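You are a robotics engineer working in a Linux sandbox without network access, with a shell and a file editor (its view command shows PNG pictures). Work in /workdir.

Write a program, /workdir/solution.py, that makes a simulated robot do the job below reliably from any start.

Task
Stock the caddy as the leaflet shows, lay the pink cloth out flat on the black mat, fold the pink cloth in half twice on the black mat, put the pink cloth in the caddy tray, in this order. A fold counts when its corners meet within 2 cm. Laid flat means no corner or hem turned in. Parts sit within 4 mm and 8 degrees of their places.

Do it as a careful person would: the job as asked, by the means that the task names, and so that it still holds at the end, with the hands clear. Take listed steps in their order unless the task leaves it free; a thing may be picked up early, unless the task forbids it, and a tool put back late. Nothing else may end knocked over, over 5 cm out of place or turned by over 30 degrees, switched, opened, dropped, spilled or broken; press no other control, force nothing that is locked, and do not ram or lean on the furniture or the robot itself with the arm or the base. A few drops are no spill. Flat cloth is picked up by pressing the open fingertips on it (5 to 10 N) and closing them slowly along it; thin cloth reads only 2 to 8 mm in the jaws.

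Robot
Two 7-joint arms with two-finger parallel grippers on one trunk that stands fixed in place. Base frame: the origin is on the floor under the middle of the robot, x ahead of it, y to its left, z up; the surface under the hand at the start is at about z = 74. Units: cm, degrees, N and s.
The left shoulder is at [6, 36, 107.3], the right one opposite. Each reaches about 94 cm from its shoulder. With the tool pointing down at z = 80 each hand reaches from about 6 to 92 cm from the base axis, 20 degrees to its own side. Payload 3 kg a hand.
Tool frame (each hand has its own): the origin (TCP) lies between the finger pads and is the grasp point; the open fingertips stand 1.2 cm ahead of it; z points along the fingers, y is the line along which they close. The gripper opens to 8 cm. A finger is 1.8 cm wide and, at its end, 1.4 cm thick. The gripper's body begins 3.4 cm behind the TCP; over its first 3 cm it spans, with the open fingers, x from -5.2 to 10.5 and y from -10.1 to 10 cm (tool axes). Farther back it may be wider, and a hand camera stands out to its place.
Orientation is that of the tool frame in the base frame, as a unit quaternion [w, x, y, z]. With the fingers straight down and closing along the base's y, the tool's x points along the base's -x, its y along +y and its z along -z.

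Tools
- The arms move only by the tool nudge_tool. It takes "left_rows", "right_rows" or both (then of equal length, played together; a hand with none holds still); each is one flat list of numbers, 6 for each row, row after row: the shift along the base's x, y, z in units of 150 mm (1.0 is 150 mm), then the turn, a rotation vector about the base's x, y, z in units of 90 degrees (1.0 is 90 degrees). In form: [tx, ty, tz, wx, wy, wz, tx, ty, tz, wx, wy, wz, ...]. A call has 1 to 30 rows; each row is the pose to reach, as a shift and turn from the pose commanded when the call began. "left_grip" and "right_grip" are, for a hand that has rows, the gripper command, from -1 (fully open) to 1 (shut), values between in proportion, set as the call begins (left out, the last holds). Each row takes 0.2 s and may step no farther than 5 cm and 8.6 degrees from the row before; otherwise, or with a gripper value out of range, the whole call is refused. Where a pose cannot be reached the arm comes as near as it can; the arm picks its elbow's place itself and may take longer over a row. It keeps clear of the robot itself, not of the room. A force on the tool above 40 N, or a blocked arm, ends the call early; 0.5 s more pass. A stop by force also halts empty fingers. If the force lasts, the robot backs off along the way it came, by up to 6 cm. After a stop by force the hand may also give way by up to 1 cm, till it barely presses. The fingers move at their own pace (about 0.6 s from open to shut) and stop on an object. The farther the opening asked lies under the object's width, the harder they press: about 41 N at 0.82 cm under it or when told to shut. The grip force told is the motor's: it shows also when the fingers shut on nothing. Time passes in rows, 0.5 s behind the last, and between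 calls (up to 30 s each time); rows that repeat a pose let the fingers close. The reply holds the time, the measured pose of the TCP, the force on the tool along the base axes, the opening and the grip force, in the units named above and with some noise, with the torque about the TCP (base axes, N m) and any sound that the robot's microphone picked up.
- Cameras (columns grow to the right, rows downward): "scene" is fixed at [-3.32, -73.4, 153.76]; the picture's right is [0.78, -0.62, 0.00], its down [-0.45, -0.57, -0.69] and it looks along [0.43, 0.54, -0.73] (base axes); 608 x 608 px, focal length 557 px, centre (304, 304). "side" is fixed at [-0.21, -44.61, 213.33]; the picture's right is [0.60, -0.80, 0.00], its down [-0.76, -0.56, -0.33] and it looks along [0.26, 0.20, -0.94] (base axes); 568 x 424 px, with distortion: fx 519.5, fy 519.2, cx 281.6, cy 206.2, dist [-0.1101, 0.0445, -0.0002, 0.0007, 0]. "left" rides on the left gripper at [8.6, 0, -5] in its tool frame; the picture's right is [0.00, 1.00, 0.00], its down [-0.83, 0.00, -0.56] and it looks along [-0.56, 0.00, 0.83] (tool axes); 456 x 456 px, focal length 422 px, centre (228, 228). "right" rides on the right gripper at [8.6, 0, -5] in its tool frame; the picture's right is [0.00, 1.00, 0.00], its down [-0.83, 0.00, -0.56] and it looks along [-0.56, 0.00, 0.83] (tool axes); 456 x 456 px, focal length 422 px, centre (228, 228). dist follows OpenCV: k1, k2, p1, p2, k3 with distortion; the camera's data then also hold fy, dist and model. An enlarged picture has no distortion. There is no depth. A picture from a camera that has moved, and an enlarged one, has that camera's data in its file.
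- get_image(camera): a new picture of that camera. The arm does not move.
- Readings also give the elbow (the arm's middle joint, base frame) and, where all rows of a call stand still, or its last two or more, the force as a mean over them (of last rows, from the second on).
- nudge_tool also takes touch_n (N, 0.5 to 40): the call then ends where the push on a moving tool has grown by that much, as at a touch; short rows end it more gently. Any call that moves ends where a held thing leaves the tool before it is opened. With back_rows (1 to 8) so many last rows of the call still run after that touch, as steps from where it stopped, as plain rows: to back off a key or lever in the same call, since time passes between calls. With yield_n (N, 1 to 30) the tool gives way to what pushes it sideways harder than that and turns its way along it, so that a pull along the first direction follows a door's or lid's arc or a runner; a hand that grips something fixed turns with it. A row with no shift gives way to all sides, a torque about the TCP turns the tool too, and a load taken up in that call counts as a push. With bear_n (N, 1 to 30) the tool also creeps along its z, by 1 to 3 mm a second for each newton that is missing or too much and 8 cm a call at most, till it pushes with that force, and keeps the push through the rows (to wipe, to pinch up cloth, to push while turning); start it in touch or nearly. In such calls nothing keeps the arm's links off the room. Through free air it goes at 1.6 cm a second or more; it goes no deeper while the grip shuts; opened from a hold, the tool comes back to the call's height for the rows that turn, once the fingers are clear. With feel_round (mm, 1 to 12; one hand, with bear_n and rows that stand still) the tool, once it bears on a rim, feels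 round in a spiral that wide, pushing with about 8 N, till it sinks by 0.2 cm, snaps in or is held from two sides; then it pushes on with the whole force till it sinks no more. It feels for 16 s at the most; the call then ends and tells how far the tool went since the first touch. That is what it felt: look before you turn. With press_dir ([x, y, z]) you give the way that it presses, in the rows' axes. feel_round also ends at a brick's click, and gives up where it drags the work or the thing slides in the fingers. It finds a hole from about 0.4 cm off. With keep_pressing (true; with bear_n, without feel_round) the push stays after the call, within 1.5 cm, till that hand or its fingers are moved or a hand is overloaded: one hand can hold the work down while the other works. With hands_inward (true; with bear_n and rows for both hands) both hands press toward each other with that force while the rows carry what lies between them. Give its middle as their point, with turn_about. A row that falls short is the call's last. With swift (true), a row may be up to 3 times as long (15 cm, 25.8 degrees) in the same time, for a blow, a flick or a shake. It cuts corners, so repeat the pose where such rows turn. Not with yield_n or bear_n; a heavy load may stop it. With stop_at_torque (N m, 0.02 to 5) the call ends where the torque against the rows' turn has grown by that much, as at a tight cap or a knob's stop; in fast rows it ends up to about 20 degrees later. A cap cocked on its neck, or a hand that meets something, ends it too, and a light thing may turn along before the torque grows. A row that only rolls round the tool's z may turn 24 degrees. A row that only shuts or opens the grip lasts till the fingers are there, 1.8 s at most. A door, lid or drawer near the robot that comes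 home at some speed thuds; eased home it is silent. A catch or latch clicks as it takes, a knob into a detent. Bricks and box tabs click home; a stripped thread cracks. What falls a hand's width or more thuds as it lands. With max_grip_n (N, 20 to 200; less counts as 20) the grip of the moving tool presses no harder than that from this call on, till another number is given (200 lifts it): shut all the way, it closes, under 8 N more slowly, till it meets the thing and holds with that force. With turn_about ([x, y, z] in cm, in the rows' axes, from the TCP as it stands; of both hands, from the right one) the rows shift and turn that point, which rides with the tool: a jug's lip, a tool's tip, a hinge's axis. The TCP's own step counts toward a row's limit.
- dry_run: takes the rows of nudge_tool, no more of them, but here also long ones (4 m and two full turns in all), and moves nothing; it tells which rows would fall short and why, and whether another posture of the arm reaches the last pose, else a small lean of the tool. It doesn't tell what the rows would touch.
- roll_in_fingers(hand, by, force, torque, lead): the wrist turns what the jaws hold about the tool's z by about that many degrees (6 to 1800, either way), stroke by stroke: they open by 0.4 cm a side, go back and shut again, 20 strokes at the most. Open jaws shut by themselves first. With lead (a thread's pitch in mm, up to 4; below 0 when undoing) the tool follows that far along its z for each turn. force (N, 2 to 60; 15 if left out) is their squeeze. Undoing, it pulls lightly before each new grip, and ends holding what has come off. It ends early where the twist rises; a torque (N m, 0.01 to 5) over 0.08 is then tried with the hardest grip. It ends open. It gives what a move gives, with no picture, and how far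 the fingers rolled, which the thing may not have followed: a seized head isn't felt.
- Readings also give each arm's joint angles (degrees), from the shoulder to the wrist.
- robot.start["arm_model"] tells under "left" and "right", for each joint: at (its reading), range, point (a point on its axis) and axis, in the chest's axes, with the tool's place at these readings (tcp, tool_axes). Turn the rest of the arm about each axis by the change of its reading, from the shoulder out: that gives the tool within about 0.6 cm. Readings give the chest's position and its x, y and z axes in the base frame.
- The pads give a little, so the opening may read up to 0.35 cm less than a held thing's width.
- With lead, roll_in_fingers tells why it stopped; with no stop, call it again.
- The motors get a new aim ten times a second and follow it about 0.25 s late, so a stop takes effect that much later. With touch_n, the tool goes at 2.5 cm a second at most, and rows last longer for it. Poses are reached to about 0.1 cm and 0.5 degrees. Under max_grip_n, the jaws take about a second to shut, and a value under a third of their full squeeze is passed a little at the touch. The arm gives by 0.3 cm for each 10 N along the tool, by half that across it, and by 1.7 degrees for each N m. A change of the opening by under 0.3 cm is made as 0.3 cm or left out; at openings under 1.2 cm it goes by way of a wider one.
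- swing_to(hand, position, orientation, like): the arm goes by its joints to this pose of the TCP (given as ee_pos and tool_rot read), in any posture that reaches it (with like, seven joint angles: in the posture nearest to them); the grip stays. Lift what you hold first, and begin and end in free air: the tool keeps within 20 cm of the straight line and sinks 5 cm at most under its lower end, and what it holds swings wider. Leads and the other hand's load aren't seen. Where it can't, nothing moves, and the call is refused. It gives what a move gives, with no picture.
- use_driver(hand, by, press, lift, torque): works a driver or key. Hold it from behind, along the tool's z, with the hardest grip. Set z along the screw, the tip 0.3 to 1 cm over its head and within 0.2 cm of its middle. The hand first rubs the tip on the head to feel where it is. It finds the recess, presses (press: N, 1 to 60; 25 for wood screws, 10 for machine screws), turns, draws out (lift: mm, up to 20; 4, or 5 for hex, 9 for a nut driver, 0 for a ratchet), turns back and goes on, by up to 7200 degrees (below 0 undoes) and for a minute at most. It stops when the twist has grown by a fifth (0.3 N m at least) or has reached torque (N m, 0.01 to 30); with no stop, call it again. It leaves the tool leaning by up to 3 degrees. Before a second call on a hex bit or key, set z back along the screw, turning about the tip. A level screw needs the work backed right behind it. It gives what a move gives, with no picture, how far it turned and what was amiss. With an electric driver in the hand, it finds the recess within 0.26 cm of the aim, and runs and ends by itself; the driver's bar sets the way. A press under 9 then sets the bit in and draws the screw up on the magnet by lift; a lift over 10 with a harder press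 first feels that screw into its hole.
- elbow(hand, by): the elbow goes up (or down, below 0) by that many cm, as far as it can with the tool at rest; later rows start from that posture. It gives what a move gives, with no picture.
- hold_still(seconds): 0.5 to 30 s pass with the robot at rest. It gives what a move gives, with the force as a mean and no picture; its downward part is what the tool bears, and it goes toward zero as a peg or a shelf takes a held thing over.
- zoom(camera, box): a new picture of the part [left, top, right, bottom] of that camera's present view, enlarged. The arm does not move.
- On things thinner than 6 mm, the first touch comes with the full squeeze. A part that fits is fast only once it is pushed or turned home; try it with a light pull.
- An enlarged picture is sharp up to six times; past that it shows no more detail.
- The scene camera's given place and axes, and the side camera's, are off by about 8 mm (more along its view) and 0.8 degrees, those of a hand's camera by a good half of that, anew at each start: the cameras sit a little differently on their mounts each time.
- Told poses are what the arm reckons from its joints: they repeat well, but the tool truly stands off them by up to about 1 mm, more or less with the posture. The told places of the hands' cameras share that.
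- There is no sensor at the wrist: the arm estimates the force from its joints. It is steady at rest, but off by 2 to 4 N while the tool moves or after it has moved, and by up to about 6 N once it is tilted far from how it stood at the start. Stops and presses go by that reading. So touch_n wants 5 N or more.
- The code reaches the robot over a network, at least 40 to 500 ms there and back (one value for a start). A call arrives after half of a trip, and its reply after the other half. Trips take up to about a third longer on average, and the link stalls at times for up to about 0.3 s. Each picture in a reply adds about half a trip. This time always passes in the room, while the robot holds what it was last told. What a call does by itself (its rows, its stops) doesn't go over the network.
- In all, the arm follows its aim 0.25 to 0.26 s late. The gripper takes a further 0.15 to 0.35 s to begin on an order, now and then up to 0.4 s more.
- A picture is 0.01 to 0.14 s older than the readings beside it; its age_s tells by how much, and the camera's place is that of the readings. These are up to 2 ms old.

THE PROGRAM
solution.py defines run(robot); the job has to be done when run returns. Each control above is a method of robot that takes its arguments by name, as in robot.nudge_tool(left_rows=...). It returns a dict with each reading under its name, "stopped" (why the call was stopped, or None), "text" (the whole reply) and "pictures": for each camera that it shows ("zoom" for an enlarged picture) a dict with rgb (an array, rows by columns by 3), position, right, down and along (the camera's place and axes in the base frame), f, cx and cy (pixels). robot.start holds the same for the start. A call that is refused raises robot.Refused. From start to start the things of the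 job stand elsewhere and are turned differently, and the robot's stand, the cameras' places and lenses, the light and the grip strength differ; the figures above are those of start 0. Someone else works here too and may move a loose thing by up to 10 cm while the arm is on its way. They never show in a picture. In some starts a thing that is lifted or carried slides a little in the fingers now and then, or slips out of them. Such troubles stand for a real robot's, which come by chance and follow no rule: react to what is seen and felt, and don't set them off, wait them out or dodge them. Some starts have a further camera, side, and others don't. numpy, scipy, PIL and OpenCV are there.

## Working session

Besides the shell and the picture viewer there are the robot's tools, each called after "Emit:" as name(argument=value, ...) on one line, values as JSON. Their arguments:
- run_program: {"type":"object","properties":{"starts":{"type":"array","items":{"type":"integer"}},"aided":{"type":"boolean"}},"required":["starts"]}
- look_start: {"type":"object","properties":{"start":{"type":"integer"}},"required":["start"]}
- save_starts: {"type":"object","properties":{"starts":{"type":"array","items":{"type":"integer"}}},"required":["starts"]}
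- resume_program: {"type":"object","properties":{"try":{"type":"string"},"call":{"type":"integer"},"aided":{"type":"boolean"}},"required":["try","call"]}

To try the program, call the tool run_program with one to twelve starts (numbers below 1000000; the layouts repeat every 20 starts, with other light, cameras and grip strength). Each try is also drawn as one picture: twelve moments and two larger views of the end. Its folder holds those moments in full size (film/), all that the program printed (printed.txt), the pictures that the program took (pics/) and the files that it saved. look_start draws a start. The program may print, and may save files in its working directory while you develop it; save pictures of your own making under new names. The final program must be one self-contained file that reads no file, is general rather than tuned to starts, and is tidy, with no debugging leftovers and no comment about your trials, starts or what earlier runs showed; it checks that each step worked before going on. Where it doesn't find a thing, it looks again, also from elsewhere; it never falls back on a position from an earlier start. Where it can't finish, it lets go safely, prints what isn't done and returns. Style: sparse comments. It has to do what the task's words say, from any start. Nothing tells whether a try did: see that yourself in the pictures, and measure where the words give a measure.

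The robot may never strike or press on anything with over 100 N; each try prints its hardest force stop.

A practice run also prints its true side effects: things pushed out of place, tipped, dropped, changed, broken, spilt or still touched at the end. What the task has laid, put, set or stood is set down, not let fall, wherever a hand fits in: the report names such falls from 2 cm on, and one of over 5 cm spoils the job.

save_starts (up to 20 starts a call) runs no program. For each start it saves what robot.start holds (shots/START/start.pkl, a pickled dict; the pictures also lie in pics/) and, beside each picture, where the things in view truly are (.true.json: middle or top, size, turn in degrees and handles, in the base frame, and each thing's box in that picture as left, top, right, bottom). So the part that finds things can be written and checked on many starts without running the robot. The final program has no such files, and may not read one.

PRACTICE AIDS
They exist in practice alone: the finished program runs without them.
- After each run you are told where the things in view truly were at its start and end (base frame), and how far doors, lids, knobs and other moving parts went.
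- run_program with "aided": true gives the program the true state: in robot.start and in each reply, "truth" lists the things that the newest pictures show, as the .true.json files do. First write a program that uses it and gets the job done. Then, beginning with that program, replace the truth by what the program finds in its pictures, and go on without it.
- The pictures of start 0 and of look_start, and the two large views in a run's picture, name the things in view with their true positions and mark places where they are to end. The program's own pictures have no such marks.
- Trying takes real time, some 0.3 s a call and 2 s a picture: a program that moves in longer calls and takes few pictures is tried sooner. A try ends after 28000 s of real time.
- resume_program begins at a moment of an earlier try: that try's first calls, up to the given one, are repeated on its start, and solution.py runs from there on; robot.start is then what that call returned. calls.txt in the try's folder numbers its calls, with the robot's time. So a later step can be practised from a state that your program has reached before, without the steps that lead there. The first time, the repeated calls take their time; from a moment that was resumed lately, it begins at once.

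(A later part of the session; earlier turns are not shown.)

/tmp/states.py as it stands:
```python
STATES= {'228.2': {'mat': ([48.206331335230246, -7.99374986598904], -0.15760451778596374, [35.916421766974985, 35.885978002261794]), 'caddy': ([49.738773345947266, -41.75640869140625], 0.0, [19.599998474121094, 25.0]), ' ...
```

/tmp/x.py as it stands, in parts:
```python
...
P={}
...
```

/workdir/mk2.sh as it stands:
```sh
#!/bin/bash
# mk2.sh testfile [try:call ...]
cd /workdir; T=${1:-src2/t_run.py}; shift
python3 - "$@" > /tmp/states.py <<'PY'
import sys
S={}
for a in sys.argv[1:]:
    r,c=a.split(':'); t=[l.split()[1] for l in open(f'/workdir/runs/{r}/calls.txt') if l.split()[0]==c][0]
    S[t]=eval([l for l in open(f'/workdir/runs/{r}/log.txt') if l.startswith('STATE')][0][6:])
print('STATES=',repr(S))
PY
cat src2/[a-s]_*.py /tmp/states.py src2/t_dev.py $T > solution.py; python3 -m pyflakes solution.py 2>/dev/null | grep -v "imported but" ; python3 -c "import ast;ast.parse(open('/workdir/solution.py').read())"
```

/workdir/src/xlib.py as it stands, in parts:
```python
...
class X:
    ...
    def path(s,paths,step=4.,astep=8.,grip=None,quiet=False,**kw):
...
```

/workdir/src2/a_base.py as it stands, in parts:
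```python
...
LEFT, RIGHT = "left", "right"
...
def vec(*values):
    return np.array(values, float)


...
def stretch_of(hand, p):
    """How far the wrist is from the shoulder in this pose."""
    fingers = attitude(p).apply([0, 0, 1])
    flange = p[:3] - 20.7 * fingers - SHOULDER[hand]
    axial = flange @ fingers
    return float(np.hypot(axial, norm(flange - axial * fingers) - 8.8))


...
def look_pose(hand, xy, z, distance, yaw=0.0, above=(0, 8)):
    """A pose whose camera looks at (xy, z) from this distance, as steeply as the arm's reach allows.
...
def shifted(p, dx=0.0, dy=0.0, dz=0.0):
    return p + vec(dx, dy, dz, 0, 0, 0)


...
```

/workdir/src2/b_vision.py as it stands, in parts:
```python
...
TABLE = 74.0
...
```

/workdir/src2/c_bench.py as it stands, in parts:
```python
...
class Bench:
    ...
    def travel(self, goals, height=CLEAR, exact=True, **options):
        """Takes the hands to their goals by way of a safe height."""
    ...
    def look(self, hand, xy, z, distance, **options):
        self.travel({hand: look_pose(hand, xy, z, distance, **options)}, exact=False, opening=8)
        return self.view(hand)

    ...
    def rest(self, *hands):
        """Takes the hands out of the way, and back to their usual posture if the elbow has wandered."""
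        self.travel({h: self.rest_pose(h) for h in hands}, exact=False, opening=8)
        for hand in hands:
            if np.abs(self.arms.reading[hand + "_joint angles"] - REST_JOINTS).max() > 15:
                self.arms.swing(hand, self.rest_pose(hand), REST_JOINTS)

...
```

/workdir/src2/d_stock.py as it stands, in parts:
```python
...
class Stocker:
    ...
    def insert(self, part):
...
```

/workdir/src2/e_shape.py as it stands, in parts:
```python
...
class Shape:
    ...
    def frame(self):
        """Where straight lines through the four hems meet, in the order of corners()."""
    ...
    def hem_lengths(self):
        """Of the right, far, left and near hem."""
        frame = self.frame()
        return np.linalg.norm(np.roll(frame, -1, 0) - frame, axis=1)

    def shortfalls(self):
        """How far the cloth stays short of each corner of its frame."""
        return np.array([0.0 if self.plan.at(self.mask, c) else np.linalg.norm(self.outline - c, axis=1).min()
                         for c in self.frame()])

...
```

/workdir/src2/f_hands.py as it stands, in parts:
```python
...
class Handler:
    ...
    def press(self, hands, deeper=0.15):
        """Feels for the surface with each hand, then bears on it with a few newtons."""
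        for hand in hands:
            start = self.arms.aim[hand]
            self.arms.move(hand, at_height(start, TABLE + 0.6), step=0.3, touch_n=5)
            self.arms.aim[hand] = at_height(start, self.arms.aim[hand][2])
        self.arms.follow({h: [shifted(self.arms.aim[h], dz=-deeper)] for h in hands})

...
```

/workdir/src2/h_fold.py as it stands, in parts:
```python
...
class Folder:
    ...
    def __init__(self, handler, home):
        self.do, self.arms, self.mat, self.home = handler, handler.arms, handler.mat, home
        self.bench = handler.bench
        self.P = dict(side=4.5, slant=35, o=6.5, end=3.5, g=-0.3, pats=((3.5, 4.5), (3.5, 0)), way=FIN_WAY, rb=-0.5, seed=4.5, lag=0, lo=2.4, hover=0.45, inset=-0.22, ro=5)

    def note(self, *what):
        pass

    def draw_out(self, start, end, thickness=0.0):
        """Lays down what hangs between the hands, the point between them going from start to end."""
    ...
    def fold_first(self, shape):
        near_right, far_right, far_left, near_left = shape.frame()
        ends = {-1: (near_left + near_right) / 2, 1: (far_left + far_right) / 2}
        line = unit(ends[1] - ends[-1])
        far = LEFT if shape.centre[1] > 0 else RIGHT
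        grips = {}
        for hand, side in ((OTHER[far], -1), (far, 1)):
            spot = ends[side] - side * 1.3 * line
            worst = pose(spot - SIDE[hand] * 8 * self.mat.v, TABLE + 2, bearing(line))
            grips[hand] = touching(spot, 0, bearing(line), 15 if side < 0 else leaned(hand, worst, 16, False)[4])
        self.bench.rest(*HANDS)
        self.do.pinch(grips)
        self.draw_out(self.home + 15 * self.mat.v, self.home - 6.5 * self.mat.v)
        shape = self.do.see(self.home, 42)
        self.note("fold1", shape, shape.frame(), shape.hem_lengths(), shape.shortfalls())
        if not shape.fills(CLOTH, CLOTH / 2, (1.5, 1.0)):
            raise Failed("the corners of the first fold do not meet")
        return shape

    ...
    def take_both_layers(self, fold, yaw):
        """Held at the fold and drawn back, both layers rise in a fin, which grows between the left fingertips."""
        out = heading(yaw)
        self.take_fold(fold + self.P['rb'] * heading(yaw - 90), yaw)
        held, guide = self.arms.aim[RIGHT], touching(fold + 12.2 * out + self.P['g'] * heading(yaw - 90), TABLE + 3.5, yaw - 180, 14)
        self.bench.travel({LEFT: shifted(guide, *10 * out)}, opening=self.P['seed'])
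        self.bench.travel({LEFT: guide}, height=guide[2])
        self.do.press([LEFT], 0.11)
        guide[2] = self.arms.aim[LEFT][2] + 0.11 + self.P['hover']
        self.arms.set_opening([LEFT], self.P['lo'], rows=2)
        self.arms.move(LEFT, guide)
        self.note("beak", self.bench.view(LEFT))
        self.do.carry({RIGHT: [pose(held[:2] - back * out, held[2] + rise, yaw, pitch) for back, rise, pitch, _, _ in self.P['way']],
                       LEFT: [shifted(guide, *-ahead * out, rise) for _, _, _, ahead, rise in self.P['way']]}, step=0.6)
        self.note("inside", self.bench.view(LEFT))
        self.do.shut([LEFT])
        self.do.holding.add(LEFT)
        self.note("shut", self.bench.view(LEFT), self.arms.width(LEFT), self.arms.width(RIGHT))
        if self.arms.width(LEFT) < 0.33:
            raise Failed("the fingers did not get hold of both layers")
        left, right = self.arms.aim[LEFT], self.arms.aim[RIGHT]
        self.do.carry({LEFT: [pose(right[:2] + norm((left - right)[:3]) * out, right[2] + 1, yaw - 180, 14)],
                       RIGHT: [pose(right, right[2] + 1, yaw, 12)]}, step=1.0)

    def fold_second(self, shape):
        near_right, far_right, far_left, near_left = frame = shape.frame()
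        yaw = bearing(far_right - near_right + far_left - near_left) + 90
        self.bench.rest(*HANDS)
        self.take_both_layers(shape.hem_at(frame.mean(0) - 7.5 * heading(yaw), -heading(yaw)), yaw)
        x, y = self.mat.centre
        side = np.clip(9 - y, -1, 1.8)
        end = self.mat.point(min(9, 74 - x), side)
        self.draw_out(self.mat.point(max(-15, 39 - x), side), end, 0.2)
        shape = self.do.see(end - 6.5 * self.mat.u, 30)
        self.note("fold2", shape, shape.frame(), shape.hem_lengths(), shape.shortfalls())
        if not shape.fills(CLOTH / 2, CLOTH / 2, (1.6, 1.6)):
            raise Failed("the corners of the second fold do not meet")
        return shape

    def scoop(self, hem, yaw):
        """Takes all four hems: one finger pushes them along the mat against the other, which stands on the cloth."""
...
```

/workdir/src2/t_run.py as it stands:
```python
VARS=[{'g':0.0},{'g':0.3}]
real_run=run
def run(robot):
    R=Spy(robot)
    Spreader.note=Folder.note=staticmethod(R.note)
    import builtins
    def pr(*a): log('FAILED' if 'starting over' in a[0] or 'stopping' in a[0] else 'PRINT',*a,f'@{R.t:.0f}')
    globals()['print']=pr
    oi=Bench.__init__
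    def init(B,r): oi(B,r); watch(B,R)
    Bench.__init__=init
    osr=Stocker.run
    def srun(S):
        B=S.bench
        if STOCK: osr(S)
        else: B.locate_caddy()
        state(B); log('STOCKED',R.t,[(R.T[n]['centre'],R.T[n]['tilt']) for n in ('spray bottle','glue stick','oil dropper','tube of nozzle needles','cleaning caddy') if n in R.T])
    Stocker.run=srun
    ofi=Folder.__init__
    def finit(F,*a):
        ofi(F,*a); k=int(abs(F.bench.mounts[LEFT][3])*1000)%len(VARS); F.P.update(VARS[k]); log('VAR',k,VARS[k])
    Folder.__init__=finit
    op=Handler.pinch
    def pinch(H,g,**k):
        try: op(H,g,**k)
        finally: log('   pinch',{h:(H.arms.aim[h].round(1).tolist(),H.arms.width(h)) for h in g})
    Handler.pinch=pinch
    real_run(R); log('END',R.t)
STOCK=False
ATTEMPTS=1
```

```bash
cd /workdir && python3 - <<'E'
import re
p='src2/h_fold.py'; s=open(p).read()
old=s[s.index("        self.bench.travel({LEFT: shifted(guide, *10 * out)}"):s.index('        self.note("beak"')]
new='''        self.bench.travel({LEFT: shifted(guide, *10 * out)}, opening=self.P['lo'])
        self.bench.travel({LEFT: guide}, height=guide[2])
        self.do.press([LEFT], -self.P['hover'])
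        guide[2] = self.arms.aim[LEFT][2]
'''
s=s.replace(old,new)
s=s.replace("g=-0.3,","g=-0.1,").replace("seed=4.5, lag=0,","lag=1.0,")
s=s.replace("self.draw_out(self.home + 15 * self.mat.v, self.home - 6.5 * self.mat.v)","self.draw_out(self.home + 17 * self.mat.v, self.home - 4.5 * self.mat.v)")
s=s.replace('''        self.note("fold2", shape, shape.frame(), shape.hem_lengths(), shape.shortfalls())
''','''        self.note("fold2", shape, shape.frame(), shape.hem_lengths(), shape.shortfalls())
        corner = shape.frame()[3]
        self.bench.rest(LEFT)
        self.note("side", self.bench.look(RIGHT, corner, TABLE, 32, yaw=100, above=(44, 4)))
        self.note("side", self.bench.look(RIGHT, corner, TABLE, 24, yaw=0, above=(24, 4)))
''')
open(p,'w').write(s)
p='src2/t_run.py'; s=open(p).read()
s=s.replace("VARS=[{'g':0.0},{'g':0.3}]","VARS=[{}]").replace("STOCK=False","STOCK=True")
open(p,'w').write(s)
E
sed -n 62,95p src2/h_fold.py; ./mk2.sh; python3 - <<'E'
import sys; sys.path.insert(0,'/workdir')
exec(open('/workdir/src2/a_base.py').read())
for c in ((42,10),(60,25),(47,-12)):
  for kw,d in ((dict(yaw=100,above=(44,4)),32),(dict(yaw=0,above=(24,4)),24)):
    p=look_pose(RIGHT,vec(*c),74,d,**kw); print(c,p.round(0),stretch_of(RIGHT,p))
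E
```

```text
        for _ in range(5):
            try:
                self.do.pinch({RIGHT: touching(fold + inset * heading(yaw), 0, yaw, 16)}, opening=self.P['ro'], lift=0.1)
            except Failed:
                inset += 0.2
                continue
            if self.arms.width(RIGHT) > 0.29:
                return
            self.arms.move(RIGHT, shifted(self.arms.aim[RIGHT], dz=-0.11))
            self.do.release(opening=5)
            inset -= 0.14
        raise Failed("the fingers did not get hold of the fold")

    def take_both_layers(self, fold, yaw):
        """Held at the fold and drawn back, both layers rise in a fin, which grows between the left fingertips."""
        out = heading(yaw)
        self.take_fold(fold + self.P['rb'] * heading(yaw - 90), yaw)
        held, guide = self.arms.aim[RIGHT], touching(fold + 12.2 * out + self.P['g'] * heading(yaw - 90), TABLE + 3.5, yaw - 180, 14)
        self.bench.travel({LEFT: shifted(guide, *10 * out)}, opening=self.P['lo'])
        self.bench.travel({LEFT: guide}, height=guide[2])
        self.do.press([LEFT], -self.P['hover'])
        guide[2] = self.arms.aim[LEFT][2]
        self.note("beak", self.bench.view(LEFT))
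        self.do.carry({RIGHT: [pose(held[:2] - back * out, held[2] + rise, yaw, pitch) for back, rise, pitch, _, _ in self.P['way']],
                       LEFT: [shifted(guide, *-ahead * out, rise) for _, _, _, ahead, rise in self.P['way']]}, step=0.6)
        self.note("inside", self.bench.view(LEFT))
        self.do.shut([LEFT])
        self.do.holding.add(LEFT)
        self.note("shut", self.bench.view(LEFT), self.arms.width(LEFT), self.arms.width(RIGHT))
        if self.arms.width(LEFT) < 0.33:
            raise Failed("the fingers did not get hold of both layers")
        left, right = self.arms.aim[LEFT], self.arms.aim[RIGHT]
        self.do.carry({LEFT: [pose(right[:2] + norm((left - right)[:3]) * out, right[2] + 1, yaw - 180, 14)],
                       RIGHT: [pose(right, right[2] + 1, yaw, 12)]}, step=1.0)
(42, 10) [ 44.  -1.  95. 100.  10.   0.] 41.661597917295374
(42, 10) [ 41.  10.  90.   0. -10.   0.] 51.75769918088508
(60, 25) [ 62.  14.  95. 100.  10.   0.] 64.85250000770824
(60, 25) [57. 22. 90. 48.  2.  0.] 68.11177192452499
(47, -12) [ 49. -23.  95. 100.  10.   0.] 36.67728760261907
(47, -12) [ 46. -12.  90.   0. -10.   0.] 41.7067185660702
```

Emit:
run_program(starts=[133,134,135,136,137,138,139,140,141,142,143,144], aided=true)

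```text
start 133: the program ran to its end; ended at 497 s after 238 calls; force stops 0; side effects: none; picture: runs/109_start133/film.png
truly, at the start (base frame, cm): spray bottle middle [44.6, -65.2, 79.7], turned 99.0 degrees; glue stick middle [38.2, -45.1, 78.6], turned -99.0 degrees; oil dropper middle [37.7, -54.0, 78.4], turned -73.0 degrees; tube of nozzle needles middle [37.0, -39.6, 78.3], turned -63.0 degrees; pink cloth middle [55.7, 14.3, 76.0], its own corners [[43.8, 9.2, 74.1], [55.5, 14.1, 74.1], [62.5, 25.5, 74.1], [55.2, 8.0, 74.1]], 26% lying open; black mat top [53.2, -13.0, 74.3], turned -90.0 degrees; caddy tray top [54.7, -49.5, 74.7], turned -90.0 degrees; cleaning caddy middle [54.7, -46.8, 75.6], turned -90.0 degrees
truly, at the end (base frame, cm): spray bottle middle [61.6, -37.0, 80.4], turned 99.0 degrees; glue stick middle [56.2, -37.0, 79.3], turned -84.0 degrees; oil dropper middle [51.7, -37.0, 79.1], turned -82.0 degrees; tube of nozzle needles middle [47.3, -36.9, 79.0], turned -63.0 degrees; pink cloth middle [55.2, -49.8, 75.1], its own corners [[63.2, -43.9, 74.9], [63.6, -44.6, 75.3], [62.6, -45.0, 74.8], [60.7, -45.0, 75.5]], 27% lying open; black mat top [53.2, -13.0, 74.3], turned -90.0 degrees; caddy tray top [54.7, -49.5, 74.7], turned -90.0 degrees; cleaning caddy middle [54.7, -46.8, 75.6], turned -90.0 degrees

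start 134: the program ran to its end; ended at 927 s after 415 calls; force stops 0; side effects: none; picture: runs/109_start134/film.png
truly, at the start (base frame, cm): spray bottle middle [46.0, -56.9, 79.7], turned 147.0 degrees; glue stick middle [51.5, -30.4, 78.6], turned -95.0 degrees; oil dropper middle [48.3, -36.9, 78.4], turned -120.0 degrees; tube of nozzle needles middle [52.0, -35.7, 78.3], turned -94.0 degrees; pink cloth middle [69.0, 18.8, 75.9], its own corners [[57.8, 15.3, 74.1], [68.0, 19.2, 74.1], [77.3, 29.7, 74.2], [70.7, 10.1, 74.1]], 27% lying open; black mat top [63.2, -8.0, 74.3], turned -90.0 degrees; caddy tray top [64.7, -44.5, 74.7], turned -90.0 degrees; cleaning caddy middle [64.7, -41.8, 75.6], turned -90.0 degrees
truly, at the end (base frame, cm): spray bottle middle [71.6, -31.9, 80.4], turned 147.0 degrees; glue stick middle [66.2, -32.0, 79.3], turned -51.0 degrees; oil dropper middle [61.8, -32.1, 79.1], turned -120.0 degrees; tube of nozzle needles middle [57.4, -32.0, 79.0], turned -95.0 degrees; pink cloth middle [65.8, -45.3, 75.1], its own corners [[72.4, -38.1, 76.6], [71.9, -40.9, 75.1], [72.6, -38.5, 75.5], [72.0, -38.0, 76.2]], 27% lying open; black mat top [63.2, -8.0, 74.3], turned -90.0 degrees; caddy tray top [64.7, -44.5, 74.7], turned -90.0 degrees; cleaning caddy middle [64.7, -41.8, 75.6], turned -90.0 degrees

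start 135: the program ran to its end; ended at 684 s after 318 calls; force stops 0; side effects: none; picture: runs/109_start135/film.png
truly, at the start (base frame, cm): spray bottle middle [47.9, -66.3, 79.7], turned 150.0 degrees; glue stick middle [55.1, -68.3, 78.6], turned 46.0 degrees; oil dropper middle [45.9, -49.0, 78.4], turned -120.0 degrees; tube of nozzle needles middle [41.3, -38.3, 78.3], turned -73.0 degrees; pink cloth middle [59.0, 19.0, 75.9], its own corners [[46.9, 13.6, 74.1], [59.6, 18.2, 74.1], [62.7, 31.9, 74.1], [62.0, 9.5, 76.1]], 23% lying open; black mat top [58.2, -13.0, 74.3], turned -90.0 degrees; caddy tray top [59.7, -49.5, 74.7], turned -90.0 degrees; cleaning caddy middle [59.7, -46.8, 75.6], turned -90.0 degrees
truly, at the end (base frame, cm): spray bottle middle [66.8, -37.0, 80.4], turned 150.0 degrees; glue stick middle [61.2, -37.0, 79.3], turned 46.0 degrees; oil dropper middle [56.8, -37.0, 79.1], turned -120.0 degrees; tube of nozzle needles middle [52.3, -37.0, 79.0], turned -73.0 degrees; pink cloth middle [61.4, -49.5, 75.2], its own corners [[69.1, -42.6, 74.8], [67.9, -42.6, 75.0], [68.7, -43.9, 74.8], [68.5, -43.5, 75.2]], 27% lying open; black mat top [58.2, -13.0, 74.3], turned -90.0 degrees; caddy tray top [59.7, -49.5, 74.7], turned -90.0 degrees; cleaning caddy middle [59.7, -46.8, 75.6], turned -90.0 degrees

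start 136: the program ran to its end; ended at 708 s after 296 calls; force stops 0; side effects: none; picture: runs/109_start136/film.png
truly, at the start (base frame, cm): spray bottle middle [49.7, -51.0, 79.7], turned -4.0 degrees; glue stick middle [46.1, -28.6, 78.6], turned 166.0 degrees; oil dropper middle [46.8, -40.4, 78.4], turned -85.0 degrees; tube of nozzle needles middle [39.5, -24.8, 78.3], turned -68.0 degrees; pink cloth middle [58.8, 36.7, 76.3], its own corners [[47.7, 38.5, 74.5], [59.0, 37.0, 74.1], [67.2, 46.2, 74.1], [51.9, 34.9, 78.5]], 20% lying open; black mat top [58.2, 2.0, 74.3], turned -90.0 degrees; caddy tray top [59.7, -34.5, 74.7], turned -90.0 degrees; cleaning caddy middle [59.7, -31.8, 75.6], turned -90.0 degrees
truly, at the end (base frame, cm): spray bottle middle [66.6, -22.0, 80.4], turned -5.0 degrees; glue stick middle [61.3, -22.1, 79.3], turned 166.0 degrees; oil dropper middle [56.7, -22.1, 79.1], turned -85.0 degrees; tube of nozzle needles middle [52.3, -22.0, 79.0], turned -67.0 degrees; pink cloth middle [59.8, 1.1, 75.1], its own corners [[53.4, 9.7, 74.4], [51.6, -2.8, 74.4], [48.9, -2.2, 75.0], [54.6, 10.9, 74.4]], 33% lying open; black mat top [58.2, 2.0, 74.3], turned -90.0 degrees; caddy tray top [59.7, -34.5, 74.7], turned -90.0 degrees; cleaning caddy middle [59.7, -31.8, 75.6], turned -90.0 degrees

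start 137: the program ran to its end; ended at 444 s after 207 calls; force stops 0; side effects: none; picture: runs/109_start137/film.png
truly, at the start (base frame, cm): spray bottle middle [47.1, -63.2, 79.7], turned -17.0 degrees; glue stick middle [42.1, -39.6, 78.6], turned 178.0 degrees; oil dropper middle [47.2, -40.2, 78.4], turned -97.0 degrees; tube of nozzle needles middle [45.0, -34.6, 78.3], turned -85.0 degrees; pink cloth middle [62.8, 27.9, 76.0], its own corners [[53.3, 21.0, 74.1], [62.5, 26.8, 74.1], [69.7, 40.1, 74.1], [63.8, 21.3, 74.1]], 25% lying open; black mat top [58.2, -8.0, 74.3], turned -90.0 degrees; caddy tray top [59.7, -44.5, 74.7], turned -90.0 degrees; cleaning caddy middle [59.7, -41.8, 75.6], turned -90.0 degrees
truly, at the end (base frame, cm): spray bottle middle [66.8, -32.1, 80.4], turned -17.0 degrees; glue stick middle [61.3, -32.1, 79.3], turned 175.0 degrees; oil dropper middle [56.8, -32.0, 79.1], turned -83.0 degrees; tube of nozzle needles middle [52.2, -32.1, 79.0], turned -86.0 degrees; pink cloth middle [54.3, -2.2, 76.8], its own corners [[55.8, -2.4, 74.5], [51.7, -0.3, 74.5], [53.0, -0.7, 74.4], [54.5, -2.6, 74.4]], 16% lying open; black mat top [58.2, -8.0, 74.3], turned -90.0 degrees; caddy tray top [59.7, -44.5, 74.7], turned -90.0 degrees; cleaning caddy middle [59.7, -41.8, 75.6], turned -90.0 degrees

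start 138: the program ran to its end; ended at 672 s after 316 calls; force stops 0; side effects: none; picture: runs/109_start138/film.png
truly, at the start (base frame, cm): spray bottle middle [48.9, -60.4, 79.7], turned -49.0 degrees; glue stick middle [44.5, -31.7, 78.6], turned 13.0 degrees; oil dropper middle [49.1, -30.9, 78.4], turned -88.0 degrees; tube of nozzle needles middle [44.0, -26.9, 78.3], turned -82.0 degrees; pink cloth middle [72.9, 22.7, 75.9], its own corners [[62.1, 22.3, 74.1], [71.5, 23.8, 74.1], [84.8, 30.8, 75.4], [69.7, 15.6, 74.1]], 24% lying open; black mat top [63.2, -3.0, 74.3], turned -90.0 degrees; caddy tray top [64.7, -39.5, 74.7], turned -90.0 degrees; cleaning caddy middle [64.7, -36.8, 75.6], turned -90.0 degrees
truly, at the end (base frame, cm): spray bottle middle [71.7, -27.0, 80.4], turned -49.0 degrees; glue stick middle [66.4, -27.0, 79.3], turned 43.0 degrees; oil dropper middle [61.7, -26.9, 79.1], turned -88.0 degrees; tube of nozzle needles middle [57.2, -27.0, 79.0], turned -82.0 degrees; pink cloth middle [65.4, -38.5, 75.1], its own corners [[72.8, -32.2, 75.8], [71.0, -34.0, 78.0], [71.2, -32.9, 74.8], [72.7, -32.1, 75.2]], 26% lying open; black mat top [63.2, -3.0, 74.3], turned -90.0 degrees; caddy tray top [64.7, -39.5, 74.7], turned -90.0 degrees; cleaning caddy middle [64.7, -36.8, 75.6], turned -90.0 degrees

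start 139: the program ran to its end; ended at 1102 s after 472 calls; force stops 4, the hardest at 40 N; side effects: none; picture: runs/109_start139/film.png
truly, at the start (base frame, cm): spray bottle middle [40.4, -49.5, 79.7], turned 19.0 degrees; glue stick middle [33.4, -17.8, 78.6], turned 16.0 degrees; oil dropper middle [33.7, -22.3, 78.4], turned -82.0 degrees; tube of nozzle needles middle [41.1, -17.5, 78.3], turned -122.0 degrees; pink cloth middle [61.7, 38.1, 76.0], its own corners [[51.0, 38.4, 74.2], [60.3, 38.6, 74.1], [71.2, 46.3, 74.1], [57.9, 31.4, 75.0]], 20% lying open; black mat top [53.2, 7.0, 74.3], turned -90.0 degrees; caddy tray top [54.7, -29.5, 74.7], turned -90.0 degrees; cleaning caddy middle [54.7, -26.8, 75.6], turned -90.0 degrees; leaflet middle [87.7, -12.5, 87.3], turned -76.0 degrees
truly, at the end (base frame, cm): spray bottle middle [61.6, -17.0, 80.4], turned 19.0 degrees; glue stick middle [56.3, -16.9, 79.3], turned 62.0 degrees; oil dropper middle [51.7, -17.0, 79.1], turned -81.0 degrees; tube of nozzle needles middle [47.3, -17.1, 79.0], turned -121.0 degrees; pink cloth middle [48.8, 13.5, 76.4], its own corners [[45.1, 17.0, 74.4], [45.2, 17.1, 74.5], [48.0, 13.8, 74.4], [47.2, 13.8, 74.4]], 15% lying open; black mat top [53.2, 7.0, 74.3], turned -90.0 degrees; caddy tray top [54.7, -29.5, 74.7], turned -90.0 degrees; cleaning caddy middle [54.7, -26.8, 75.6], turned -90.0 degrees

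start 140: the program ran to its end; ended at 436 s after 211 calls; force stops 0; side effects: none; picture: runs/109_start140/film.png
truly, at the start (base frame, cm): spray bottle middle [41.8, -59.6, 79.7], turned 163.0 degrees; glue stick middle [34.1, -53.5, 78.6], turned 84.0 degrees; oil dropper middle [36.2, -37.7, 78.4], turned -85.0 degrees; tube of nozzle needles middle [34.7, -31.7, 78.3], turned -90.0 degrees; pink cloth middle [56.8, 28.4, 76.0], its own corners [[45.3, 24.0, 74.1], [56.9, 26.7, 74.1], [64.9, 39.3, 74.1], [56.2, 21.8, 74.1]], 25% lying open; black mat top [48.2, -8.0, 74.3], turned -90.0 degrees; caddy tray top [49.7, -44.5, 74.7], turned -90.0 degrees; cleaning caddy middle [49.7, -41.8, 75.6], turned -90.0 degrees; leaflet middle [81.2, -15.0, 87.3], turned -97.0 degrees
truly, at the end (base frame, cm): spray bottle middle [56.6, -32.0, 80.4], turned 163.0 degrees; glue stick middle [51.3, -32.1, 79.3], turned 84.0 degrees; oil dropper middle [46.8, -32.1, 79.1], turned -85.0 degrees; tube of nozzle needles middle [42.2, -32.0, 79.0], turned -90.0 degrees; pink cloth middle [49.3, -8.7, 74.5], its own corners [[35.4, -23.6, 74.8], [34.1, 5.7, 74.4], [63.5, 5.8, 75.2], [62.0, -20.5, 74.4]], 97% lying open; black mat top [48.2, -8.0, 74.3], turned -90.0 degrees; caddy tray top [49.7, -44.5, 74.7], turned -90.0 degrees; cleaning caddy middle [49.7, -41.8, 75.6], turned -90.0 degrees

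start 141: the program ran to its end; ended at 924 s after 406 calls; force stops 0; side effects: none; picture: runs/109_start141/film.png
truly, at the start (base frame, cm): spray bottle middle [42.7, -55.5, 79.7], turned 18.0 degrees; glue stick middle [39.0, -36.9, 78.6], turned -156.0 degrees; oil dropper middle [43.9, -47.3, 78.4], turned -82.0 degrees; tube of nozzle needles middle [41.3, -31.5, 78.3], turned -119.0 degrees; pink cloth middle [59.4, 19.9, 75.9], its own corners [[48.9, 15.7, 74.1], [59.9, 17.3, 74.1], [67.9, 30.9, 74.1], [60.0, 13.3, 74.1]], 22% lying open; black mat top [58.2, -8.0, 74.3], turned -90.0 degrees; caddy tray top [59.7, -44.5, 74.7], turned -90.0 degrees; cleaning caddy middle [59.7, -41.8, 75.6], turned -90.0 degrees
truly, at the end (base frame, cm): spray bottle middle [66.8, -32.0, 80.4], turned 18.0 degrees; glue stick middle [61.4, -32.0, 79.3], turned -171.0 degrees; oil dropper middle [56.7, -32.0, 79.1], turned -82.0 degrees; tube of nozzle needles middle [52.4, -32.1, 79.0], turned -119.0 degrees; pink cloth middle [53.2, -2.7, 76.8], its own corners [[51.1, 1.3, 74.4], [56.2, -2.4, 74.8], [55.5, -3.0, 74.4], [52.4, 0.2, 74.4]], 16% lying open; black mat top [58.2, -8.0, 74.3], turned -90.0 degrees; caddy tray top [59.7, -44.5, 74.7], turned -90.0 degrees; cleaning caddy middle [59.7, -41.8, 75.6], turned -90.0 degrees

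start 142: the program ran to its end; ended at 894 s after 428 calls; force stops 2, the hardest at 40 N; side effects: none; picture: runs/109_start142/film.png
truly, at the start (base frame, cm): spray bottle middle [43.7, -34.7, 79.7], turned -29.0 degrees; glue stick middle [48.9, -42.6, 78.6], turned -119.0 degrees; oil dropper middle [48.1, -23.4, 78.4], turned -109.0 degrees; tube of nozzle needles middle [48.7, -19.3, 78.3], turned -123.0 degrees; pink cloth middle [69.0, 41.4, 76.0], its own corners [[58.5, 37.6, 74.1], [68.9, 40.3, 74.1], [74.7, 50.8, 74.1], [71.0, 33.1, 74.3]], 20% lying open; black mat top [63.2, 7.0, 74.3], turned -90.0 degrees; caddy tray top [64.7, -29.5, 74.7], turned -90.0 degrees; cleaning caddy middle [64.7, -26.8, 75.6], turned -90.0 degrees
truly, at the end (base frame, cm): spray bottle middle [71.7, -17.0, 80.4], turned -29.0 degrees; glue stick middle [66.3, -17.0, 79.3], turned -119.0 degrees; oil dropper middle [61.7, -17.0, 79.1], turned -154.0 degrees; tube of nozzle needles middle [57.3, -17.1, 79.0], turned -123.0 degrees; pink cloth middle [61.1, 10.5, 74.6], its own corners [[75.9, 17.2, 74.4], [46.3, 16.9, 74.9], [46.7, 17.4, 74.8], [75.2, 17.0, 75.9]], 51% lying open; black mat top [63.2, 7.0, 74.3], turned -90.0 degrees; caddy tray top [64.7, -29.5, 74.7], turned -90.0 degrees

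start 143: the program ran to its end; ended at 35 s after 20 calls; force stops 0; side effects: none; picture: runs/109_start143/film.png
truly, at the start (base frame, cm): spray bottle middle [52.5, -43.5, 79.7], turned -147.0 degrees; glue stick middle [48.6, -15.5, 78.6], turned 16.0 degrees; oil dropper middle [53.5, -19.9, 78.4], turned -100.0 degrees; tube of nozzle needles middle [57.2, -13.7, 78.3], turned -99.0 degrees; pink cloth middle [67.2, 41.3, 76.0], its own corners [[57.6, 41.5, 74.4], [68.0, 41.2, 74.1], [75.9, 51.1, 74.2], [61.8, 36.9, 74.1]], 21% lying open; black mat top [68.2, 12.0, 74.3], turned -90.0 degrees; caddy tray top [69.7, -24.5, 74.7], turned -90.0 degrees; cleaning caddy middle [69.7, -21.8, 75.6], turned -90.0 degrees
truly, at the end (base frame, cm): spray bottle middle [52.5, -43.5, 79.7], turned -147.0 degrees; glue stick middle [48.6, -15.5, 78.6], turned 16.0 degrees; oil dropper middle [53.5, -19.9, 78.4], turned -100.0 degrees; tube of nozzle needles middle [57.2, -13.7, 78.3], turned -99.0 degrees; pink cloth middle [67.2, 41.3, 76.0], its own corners [[57.6, 41.5, 74.4], [68.0, 41.2, 74.1], [75.9, 51.1, 74.2], [61.8, 36.9, 74.1]], 21% lying open; black mat top [68.2, 12.0, 74.3], turned -90.0 degrees; caddy tray top [69.7, -24.5, 74.7], turned -90.0 degrees

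start 144: the program ran to its end; ended at 444 s after 199 calls; force stops 0; side effects: none; picture: runs/109_start144/film.png
truly, at the start (base frame, cm): spray bottle middle [48.4, -42.8, 79.7], turned 155.0 degrees; glue stick middle [43.8, -9.8, 78.6], turned -153.0 degrees; oil dropper middle [44.0, -28.5, 78.4], turned -109.0 degrees; tube of nozzle needles middle [48.9, -18.2, 78.3], turned -113.0 degrees; pink cloth middle [59.5, 41.2, 76.4], its own corners [[48.0, 41.0, 74.3], [60.1, 39.8, 74.1], [68.2, 51.1, 74.1], [53.0, 37.3, 77.7]], 19% lying open; black mat top [63.2, 7.0, 74.3], turned -90.0 degrees; caddy tray top [64.7, -29.5, 74.7], turned -90.0 degrees; cleaning caddy middle [64.7, -26.8, 75.6], turned -90.0 degrees
truly, at the end (base frame, cm): spray bottle middle [71.7, -17.1, 80.4], turned 155.0 degrees; glue stick middle [66.2, -17.1, 79.3], turned -153.0 degrees; oil dropper middle [61.8, -17.1, 79.1], turned -109.0 degrees; tube of nozzle needles middle [57.4, -16.9, 79.0], turned -113.0 degrees; pink cloth middle [65.3, 7.2, 75.0], its own corners [[54.6, 7.8, 75.1], [54.8, 6.4, 74.4], [58.7, 14.5, 75.3], [60.0, 16.4, 74.4]], 32% lying open; black mat top [63.2, 7.0, 74.3], turned -90.0 degrees; caddy tray top [64.7, -29.5, 74.7], turned -90.0 degrees
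```

```bash
cd /workdir; python3 v/f2.py 109; for s in 133 134 135 136 137 138 139 140 141 142 143 144; do echo "== $s"; grep -E "FAILED|PRINT|  ! |END" runs/109_start$s/log.txt | cut -c1-260; done
```

```text
109_start133 R 0 {} [ 0.2  0.2  0.2  2.3]
   [169] skew -0.3  1.8 | shut -0.6  1.4 trav 3.5 3.2 w0.4 0.34 | fold2[192] x[-0.9 -0.2  0.2  1.2] y[-0.1  0.2  0.1 -2.6] z[ 1.4  2.   0.   0.9] = 3.3 (3.3)
    tray[236] x[ 0.3  0.7 -0.3 -2.2] y[ 0.9  0.2 -0.2 -0.2] z[ 0.1  0.5  0.   0.7] = 2.9 (2.9)
109_start134 R 0 {} [ 0.2  0.5  0.   1.1]
   [346] skew  0.6 -0.9 | shut  0.4 -0.7 trav 3.0 3.4 w0.45 0.34 | fold2[369] x[-0.6 -0.7  2.3  0.6] y[-0.3  0.2 -0.2  0.5] z[ 1.6  2.2  0.   1.1] = 3.7 (3.0)
    tray[413] x[-0.2  0.2 -0.3  0.4] y[ 0.3  0.2 -2.6 -0.2] z[ 1.1  1.5  0.   0.4] = 3.2 (2.9)
109_start135 R 0 {} [ 0.3  0.   0.7  1.3]
   [241] skew -0.7  0.0 | shut -0.6 -0.3 trav 3.4 3.0 w0.4 0.4 | fold2[272] x[-0.6  0.4  0.6 -0.5] y[ 0.2  0.6 -0.2 -0.5] z[ 0.6  0.8  0.   0.5] = 1.5 (1.4)
    tray[316] x[ 0.5 -0.1  0.1 -0.7] y[ 0.4 -0.5 -0.9  0.4] z[ 0.   0.4  0.   0.2] = 1.5 (1.5)
109_start136 R 0 {} [ 0.  0.  0.  0.]
   [263] skew -0.8  0.5 | shut -0.9  0.3 trav 2.9 3.4 w1.03 0.3 | fold2[288] x[-3.6  2.1  0.9 -0.9] y[-5.9  7.2  5.9 -6.5] z[ 0.6  0.   0.   0. ] = 14.3 (14.3) FAILED stopping: the corners of the second fold do not meet @700
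109_start137 R 0 {} [ 0.4  1.1  0.   0.7]
   [177] skew -0.5  0.1 | shut -0.6 -0.1 trav 1.6 1.6 w0.0 0.35 FAILED stopping: the fingers did not get hold of both layers @416
109_start138 R 0 {} [ 0.3  2.   1.1  0. ]
   [238] skew -0.9 -0.1 | shut -1.2 -0.2 trav 3.5 3.7 w0.5 0.44 | fold2[269] x[-0.5  0.6  0.3 -0.3] y[ 0.  -1.3  0.4 -0.1] z[ 0.6  2.6  0.   0. ] = 3.1 (1.7)
    tray[314] x[ 0.8 -1.  -0.8  0.8] y[ 0.3 -1.5 -0.4  0.4] z[ 1.   3.2  0.   0.4] = 3.8 (2.5)
109_start139 R 0 {} [ 0.3  0.   0.   0. ]
   [448] skew -0.3  0.3 | shut -0.4 -0.3 trav 2.7 2.2 w0.0 0.42 FAILED stopping: the fingers did not get hold of both layers @1079
109_start141 R 0 {} [ 0.   0.   0.   0.7]
   [382] skew  0.0 -0.1 | shut -0.3 -0.2 trav 1.5 2.0 w0.0 0.39 FAILED stopping: the fingers did not get hold of both layers @901
109_start142 R 0 {} [ 0.   0.1  1.1  0.7]
   [342] skew -0.4 -0.6 FAILED stopping: the fingers did not get hold of the fold @890
109_start144 R 0 {} [ 0.4  0.   0.   0. ]
   [168] skew -0.8  0.2 | shut -1.0  0.2 trav 3.0 3.2 w1.05 0.37 | fold2[191] x[-2.1  3.2  2.  -2. ] y[-3.4  5.2  3.3 -4.8] z[ 0.7  0.   0.9  0. ] = 11.3 (11.3) FAILED stopping: the corners of the second fold do not meet @438
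== 133
   ! limit 107.6 right [-4.0, -19.0, -3.0, 172.0, -2.0, 28.0, -6.0] [37.0, -40.0, 89.0, 0.0, 0.0, 0.0]
PRINT the job is done @497
END 496.6
== 134
   ! limit 192.7 left [54.0, 30.0, -6.0, 61.0, 3.0, 81.0, 118.0] [53.0, -20.0, 119.0, 70.0, -4.0, -7.0]
PRINT cloth: the fingers did not get hold of the cloth; trying again @238
[130] 238 FAILED the fingers did not get hold of the cloth | ([[53.6, -12.9, 74.4], [52.0, -7.7, 74.5], [54.3, 13.6, 74.2], [57.3, 3.4, 75.7]], 0.33, 77.9, [10.7, 26.5])
   ! 247.3 stopped in row 22 (left hand): the held thing left the tool; the commanded  ['put_cloth_away', 'run', 'put_down', 'move'] [([54.75, 11.59, 121.96], 0.0)]
   ! limit 319.1 left [53.0, 30.0, -5.0, 61.0, 2.0, 81.0, 119.0] [53.0, -20.0, 119.0, 70.0, -4.0, -7.0]
   ! limit 366.9 left [53.0, 30.0, -5.0, 61.0, 3.0, 80.0, 118.0] [53.0, -20.0, 119.0, 70.0, -4.0, -7.0]
   ! limit 408.9 left [53.0, 30.0, -5.0, 61.0, 3.0, 81.0, 118.0] [53.0, -20.0, 119.0, 70.0, -4.0, -7.0]
   ! limit 499.4 left [53.0, 30.0, -5.0, 61.0, 3.0, 81.0, 119.0] [53.0, -20.0, 119.0, 70.0, -4.0, -7.0]
PRINT the job is done @927
END 926.6
== 135
   ! 241.9 stopped in row 1 (left hand): the held thing left the tool; the commanded p ['run', 'open_out', 'pinch', 'pinch'] [([49.65, 3.03, 76.28], 0.04)]
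PRINT cloth: the fingers did not get hold of the cloth; trying again @244
[129] 244 FAILED the fingers did not get hold of the cloth | ([[62.6, -19.0, 77.1], [45.9, 2.7, 74.4], [66.0, 23.3, 74.4], [50.8, 5.1, 74.8]], 0.48, 78.0, [23.7, 42.5])
   ! limit 328.7 left [66.0, 31.0, -20.0, 59.0, 10.0, 92.0, 119.0] [48.0, -20.0, 119.0, 70.0, 0.0, 0.0]
PRINT the job is done @684
END 684.3
== 136
PRINT cloth: the fingers did not get hold of the cloth; trying again @344
[158] 344 FAILED the fingers did not get hold of the cloth | ([[45.9, -6.9, 74.5], [42.2, 21.8, 74.1], [64.0, 19.2, 74.4], [64.5, -9.4, 74.4]], 0.81, 76.6, [22.0, 38.4])
FAILED stopping: the corners of the second fold do not meet @700
PRINT not done: fold the cloth twice; put the cloth in the tray @708
END 708.0
== 137
   ! limit 198.3 left [65.0, 31.0, -18.0, 59.0, 9.0, 91.0, 119.0] [48.0, -20.0, 119.0, 70.0, 0.0, 0.0]
FAILED stopping: the fingers did not get hold of both layers @416
PRINT not done: fold the cloth twice; put the cloth in the tray @444
END 443.9
== 138
PRINT the job is done @672
END 672.0
== 139
   ! limit 86.3 right [4.0, -22.0, 30.0, 172.0, 21.0, 30.0, 12.0] [34.0, -22.0, 89.0, 0.0, 0.0, 0.0]
   ! 223.0 stopped in row 1 (left hand): the force on the tool passed its limit at 40  ['pinch', 'pinch', 'shut', 'set_opening'] [([45.48, 15.58, 75.67], 0.0)]
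   ! 233.9 stopped in row 1 (left hand): the force on the tool passed its limit at 40  ['pinch', 'pinch', 'shut', 'set_opening'] [([45.6, 15.54, 75.68], 0.0)]
PRINT cloth: the fingers did not get hold of the cloth; trying again @239
[133] 239 FAILED the fingers did not get hold of the cloth | ([[59.5, -5.3, 76.9], [41.6, 15.1, 74.4], [61.1, 36.6, 74.3], [49.2, 16.6, 74.5]], 0.46, 78.0, [23.3, 42.0])
   ! limit 319.9 left [3.0, 2.0, 45.0, 99.0, -2.0, 79.0, 118.0] [45.0, -6.0, 119.0, 70.0, 0.0, 0.0]
   ! 341.1 stopped in row 1 (right hand): the force on the tool passed its limit at 40 ['pinch', 'pinch', 'shut', 'set_opening'] [([41.29, 2.46, 75.53], 0.29)]
   ! limit 416.6 left [-11.0, 4.0, 60.0, 99.0, -3.0, 79.0, 119.0] [45.0, -6.0, 119.0, 70.0, 0.0, 0.0]
   ! 436.8 stopped in row 1 (right hand): the force on the tool passed its limit at 40 ['pinch', 'pinch', 'shut', 'set_opening'] [([46.95, 1.75, 75.53], 0.31)]
   ! limit 524.3 left [-11.0, 4.0, 60.0, 99.0, -3.0, 79.0, 119.0] [45.0, -6.0, 119.0, 70.0, 0.0, 0.0]
   ! limit 623.9 left [-13.0, 3.0, 61.0, 99.0, -3.0, 79.0, 119.0] [45.0, -6.0, 119.0, 70.0, 0.0, 0.0]
FAILED stopping: the fingers did not get hold of both layers @1079
PRINT not done: fold the cloth twice; put the cloth in the tray @1102
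END 1102.3
== 140
   ! limit 16.1 right [5.0, -32.0, 4.0, 173.0, 3.0, 39.0, -55.0] [35.0, -32.0, 93.0, 60.0, 0.0, 0.0]
   ! limit 89.8 right [-9.0, -22.0, 8.0, 174.0, 7.0, 28.0, -7.0] [36.0, -38.0, 89.0, 0.0, 0.0, 0.0]
   ! limit 111.5 right [-26.0, -30.0, 47.0, 173.0, 40.0, 35.0, -18.0] [35.0, -32.0, 89.0, 0.0, 0.0, 0.0]
   ! limit 352.6 left [-134.0, -41.0, 162.0, 118.0, 12.0, 8.0, -68.0] [63.0, 9.0, 77.0, -90.0, 0.0, 18.0]
PRINT cloth: the caddy is in the way; trying again @405
[185] 405 FAILED the caddy is in the way | ([[35.4, -23.6, 74.8], [34.1, 5.7, 74.4], [63.5, 5.8, 75.2], [62.0, -20.5, 74.4]], 0.97, 75.7, [26.8, 40.7])
PRINT cloth: the caddy is in the way; trying again @409
[187] 409 FAILED the caddy is in the way | ([[35.4, -23.6, 74.8], [34.1, 5.7, 74.4], [63.5, 5.8, 75.2], [62.0, -20.5, 74.4]], 0.97, 75.7, [26.8, 40.7])
PRINT cloth: the caddy is in the way; trying again @411
[189] 411 FAILED the caddy is in the way | ([[35.4, -23.6, 74.8], [34.1, 5.7, 74.4], [63.5, 5.8, 75.2], [62.0, -20.5, 74.4]], 0.97, 75.7, [26.8, 40.7])
PRINT cloth: the caddy is in the way; trying again @412
[191] 412 FAILED the caddy is in the way | ([[35.4, -23.6, 74.8], [34.1, 5.7, 74.4], [63.5, 5.8, 75.2], [62.0, -20.5, 74.4]], 0.97, 75.7, [26.8, 40.7])
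PRINT cloth: the caddy is in the way; trying again @414
[193] 414 FAILED the caddy is in the way | ([[35.4, -23.6, 74.8], [34.1, 5.7, 74.4], [63.5, 5.8, 75.2], [62.0, -20.5, 74.4]], 0.97, 75.7, [26.8, 40.7])
PRINT cloth: the caddy is in the way; trying again @416
[195] 416 FAILED the caddy is in the way | ([[35.4, -23.6, 74.8], [34.1, 5.7, 74.4], [63.5, 5.8, 75.2], [62.0, -20.5, 74.4]], 0.97, 75.7, [26.8, 40.7])
PRINT cloth: the caddy is in the way; trying again @417
[197] 417 FAILED the caddy is in the way | ([[35.4, -23.6, 74.8], [34.1, 5.7, 74.4], [63.5, 5.8, 75.2], [62.0, -20.5, 74.4]], 0.97, 75.7, [26.8, 40.7])
PRINT cloth: the caddy is in the way; trying again @420
[199] 420 FAILED the caddy is in the way | ([[35.4, -23.6, 74.8], [34.1, 5.7, 74.4], [63.5, 5.8, 75.2], [62.0, -20.5, 74.4]], 0.97, 75.7, [26.8, 40.7])
PRINT cloth: the caddy is in the way; trying again @422
[201] 422 FAILED the caddy is in the way | ([[35.4, -23.6, 74.8], [34.1, 5.7, 74.4], [63.5, 5.8, 75.2], [62.0, -20.5, 74.4]], 0.97, 75.7, [26.8, 40.7])
PRINT cloth: the caddy is in the way; trying again @423
[203] 423 FAILED the caddy is in the way | ([[35.4, -23.6, 74.8], [34.1, 5.7, 74.4], [63.5, 5.8, 75.2], [62.0, -20.5, 74.4]], 0.97, 75.7, [26.8, 40.7])
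PRINT cloth: the caddy is in the way; trying again @425
[205] 425 FAILED the caddy is in the way | ([[35.4, -23.6, 74.8], [34.1, 5.7, 74.4], [63.5, 5.8, 75.2], [62.0, -20.5, 74.4]], 0.97, 75.7, [26.8, 40.7])
PRINT cloth: the caddy is in the way; trying again @427
[207] 427 FAILED the caddy is in the way | ([[35.4, -23.6, 74.8], [34.1, 5.7, 74.4], [63.5, 5.8, 75.2], [62.0, -20.5, 74.4]], 0.97, 75.7, [26.8, 40.7])
FAILED stopping: the cloth does not lie flat @429
PRINT not done: lay the cloth flat on the mat; fold the cloth twice; put the cloth in the tray @436
END 435.7
== 141
   ! reach 210.1 {'left': ([61.0, -7.0, 78.0, 9.0, 0.0, 0.0], [61.0, -4.0, 81.0, 10.0, -0.0, -1.0], 62, [20.9, 43.8, 16.7, 95.5, -15.3, 42.3, 54.0])}
   ! reach 212.8 {'left': ([61.0, -7.0, 78.0, 9.0, 0.0, 0.0], [61.0, -4.0, 81.0, 10.0, -0.0, -1.0], 62, [20.8, 43.8, 16.7, 95.6, -15.3, 42.0, 54.0])}
PRINT cloth: the hand did not get to its place: out of reach; trying again @213
[116] 213 FAILED the hand did not get to its place: out of reach | ([[63.3, -20.0, 77.0], [66.5, -3.8, 74.6], [63.2, 22.1, 76.3], [64.8, 2.5, 74.4]], 0.28, 78.2, [16.7, 42.1])
   ! reach 214.1 {'left': ([42.0, 46.0, 110.0, 0.0, 0.0, 0.0], [61.0, -5.0, 89.0, 9.0, 0.0, 0.0], 37, [21.5, 37.0, 17.5, 94.9, -13.9, 50.4, 53.8])}
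   ! reach 216.8 {'left': ([42.0, 46.0, 110.0, 0.0, 0.0, 0.0], [61.0, -5.0, 89.0, 9.0, 0.0, 0.0], 37, [21.5, 37.0, 17.5, 94.9, -13.9, 50.4, 53.8])}
   ! limit 257.6 left [65.0, 31.0, -19.0, 60.0, 10.0, 91.0, 119.0] [48.0, -20.0, 119.0, 70.0, 0.0, 0.0]
   ! limit 302.7 left [63.0, 31.0, -17.0, 58.0, 9.0, 91.0, 119.0] [48.0, -20.0, 119.0, 70.0, 0.0, 0.0]
PRINT cloth: the fingers did not get hold of the cloth; trying again @385
[186] 385 FAILED the fingers did not get hold of the cloth | ([[61.6, 21.2, 74.1], [50.9, 0.7, 74.6], [62.0, -19.5, 76.5], [48.6, 2.1, 74.4]], 0.37, 78.1, [23.1, 40.8])
   ! reach 386.5 {'left': ([42.0, 46.0, 110.0, 0.0, 0.0, 0.0], [52.0, 2.0, 87.0, -4.0, -0.0, -0.0], 37, [48.2, 22.0, -11.5, 122.2, 7.7, 36.8, 27.5])}
   ! reach 389.2 {'left': ([42.0, 46.0, 110.0, 0.0, 0.0, 0.0], [52.0, 2.0, 87.0, -4.0, -0.0, -0.0], 37, [48.1, 22.0, -11.5, 122.2, 7.8, 36.8, 27.5])}
   ! limit 462.2 left [66.0, 32.0, -20.0, 58.0, 11.0, 92.0, 118.0] [48.0, -20.0, 119.0, 70.0, 0.0, 0.0]
   ! 518.6 stopped in row 6 (left hand): the held thing left the tool; the commanded p ['run', 'open_out', 'stretch', 'carry'] [([57.1, 9.26, 110.01], 0.0)]
PRINT cloth: the cloth slipped out of the fingers; trying again @519
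[243] 519 FAILED the cloth slipped out of the fingers | ([[54.5, -15.3, 108.7], [63.9, -17.5, 86.8], [62.0, -20.8, 75.0], [48.9, -14.1, 89.6]], 0.12, 111.2, [15.6, 35.0])
   ! limit 606.8 left [66.0, 31.0, -21.0, 59.0, 10.0, 91.0, 118.0] [48.0, -20.0, 119.0, 70.0, 0.0, 0.0]
FAILED stopping: the fingers did not get hold of both layers @901
PRINT not done: fold the cloth twice; put the cloth in the tray @924
END 923.8
== 142
   ! limit 186.1 left [17.0, 15.0, 30.0, 84.0, -8.0, 83.0, 116.0] [53.0, -6.0, 119.0, 70.0, 0.0, 0.0]
PRINT cloth: the fingers did not get hold of the cloth; trying again @302
[157] 302 FAILED the fingers did not get hold of the cloth | ([[47.6, 30.7, 74.5], [71.5, 19.9, 74.5], [63.1, -7.3, 75.5], [53.4, 3.5, 74.4]], 0.78, 76.4, [24.4, 41.1])
   ! limit 396.8 left [6.0, 17.0, 43.0, 84.0, -12.0, 84.0, 118.0] [53.0, -6.0, 119.0, 70.0, 0.0, 0.0]
PRINT cloth: the caddy is in the way; trying again @620
[286] 620 FAILED the caddy is in the way | ([[74.7, -3.9, 76.1], [46.5, -5.9, 74.4], [46.4, 23.7, 74.5], [75.5, 23.6, 75.4]], 1.0, 76.1, [28.3, 41.4])
   ! 816.5 stopped in row 1 (right hand): the force on the tool passed its limit at 40 ['pinch', 'pinch', 'shut', 'set_opening'] [([60.87, 2.74, 75.69], 0.0)]
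   ! 844.0 stopped in row 1 (right hand): the force on the tool passed its limit at 40 ['pinch', 'pinch', 'shut', 'set_opening'] [([60.79, 2.75, 75.7], 0.0)]
FAILED stopping: the fingers did not get hold of the fold @890
PRINT not done: fold the cloth twice; put the cloth in the tray @894
END 893.8
== 143
FAILED stopping: the black mat was not found @32
PRINT not done: stock the caddy; lay the cloth flat on the mat; fold the cloth twice; put the cloth in the tray @35
END 34.8
== 144
FAILED stopping: the corners of the second fold do not meet @438
PRINT not done: fold the cloth twice; put the cloth in the tray @444
END 444.2
```

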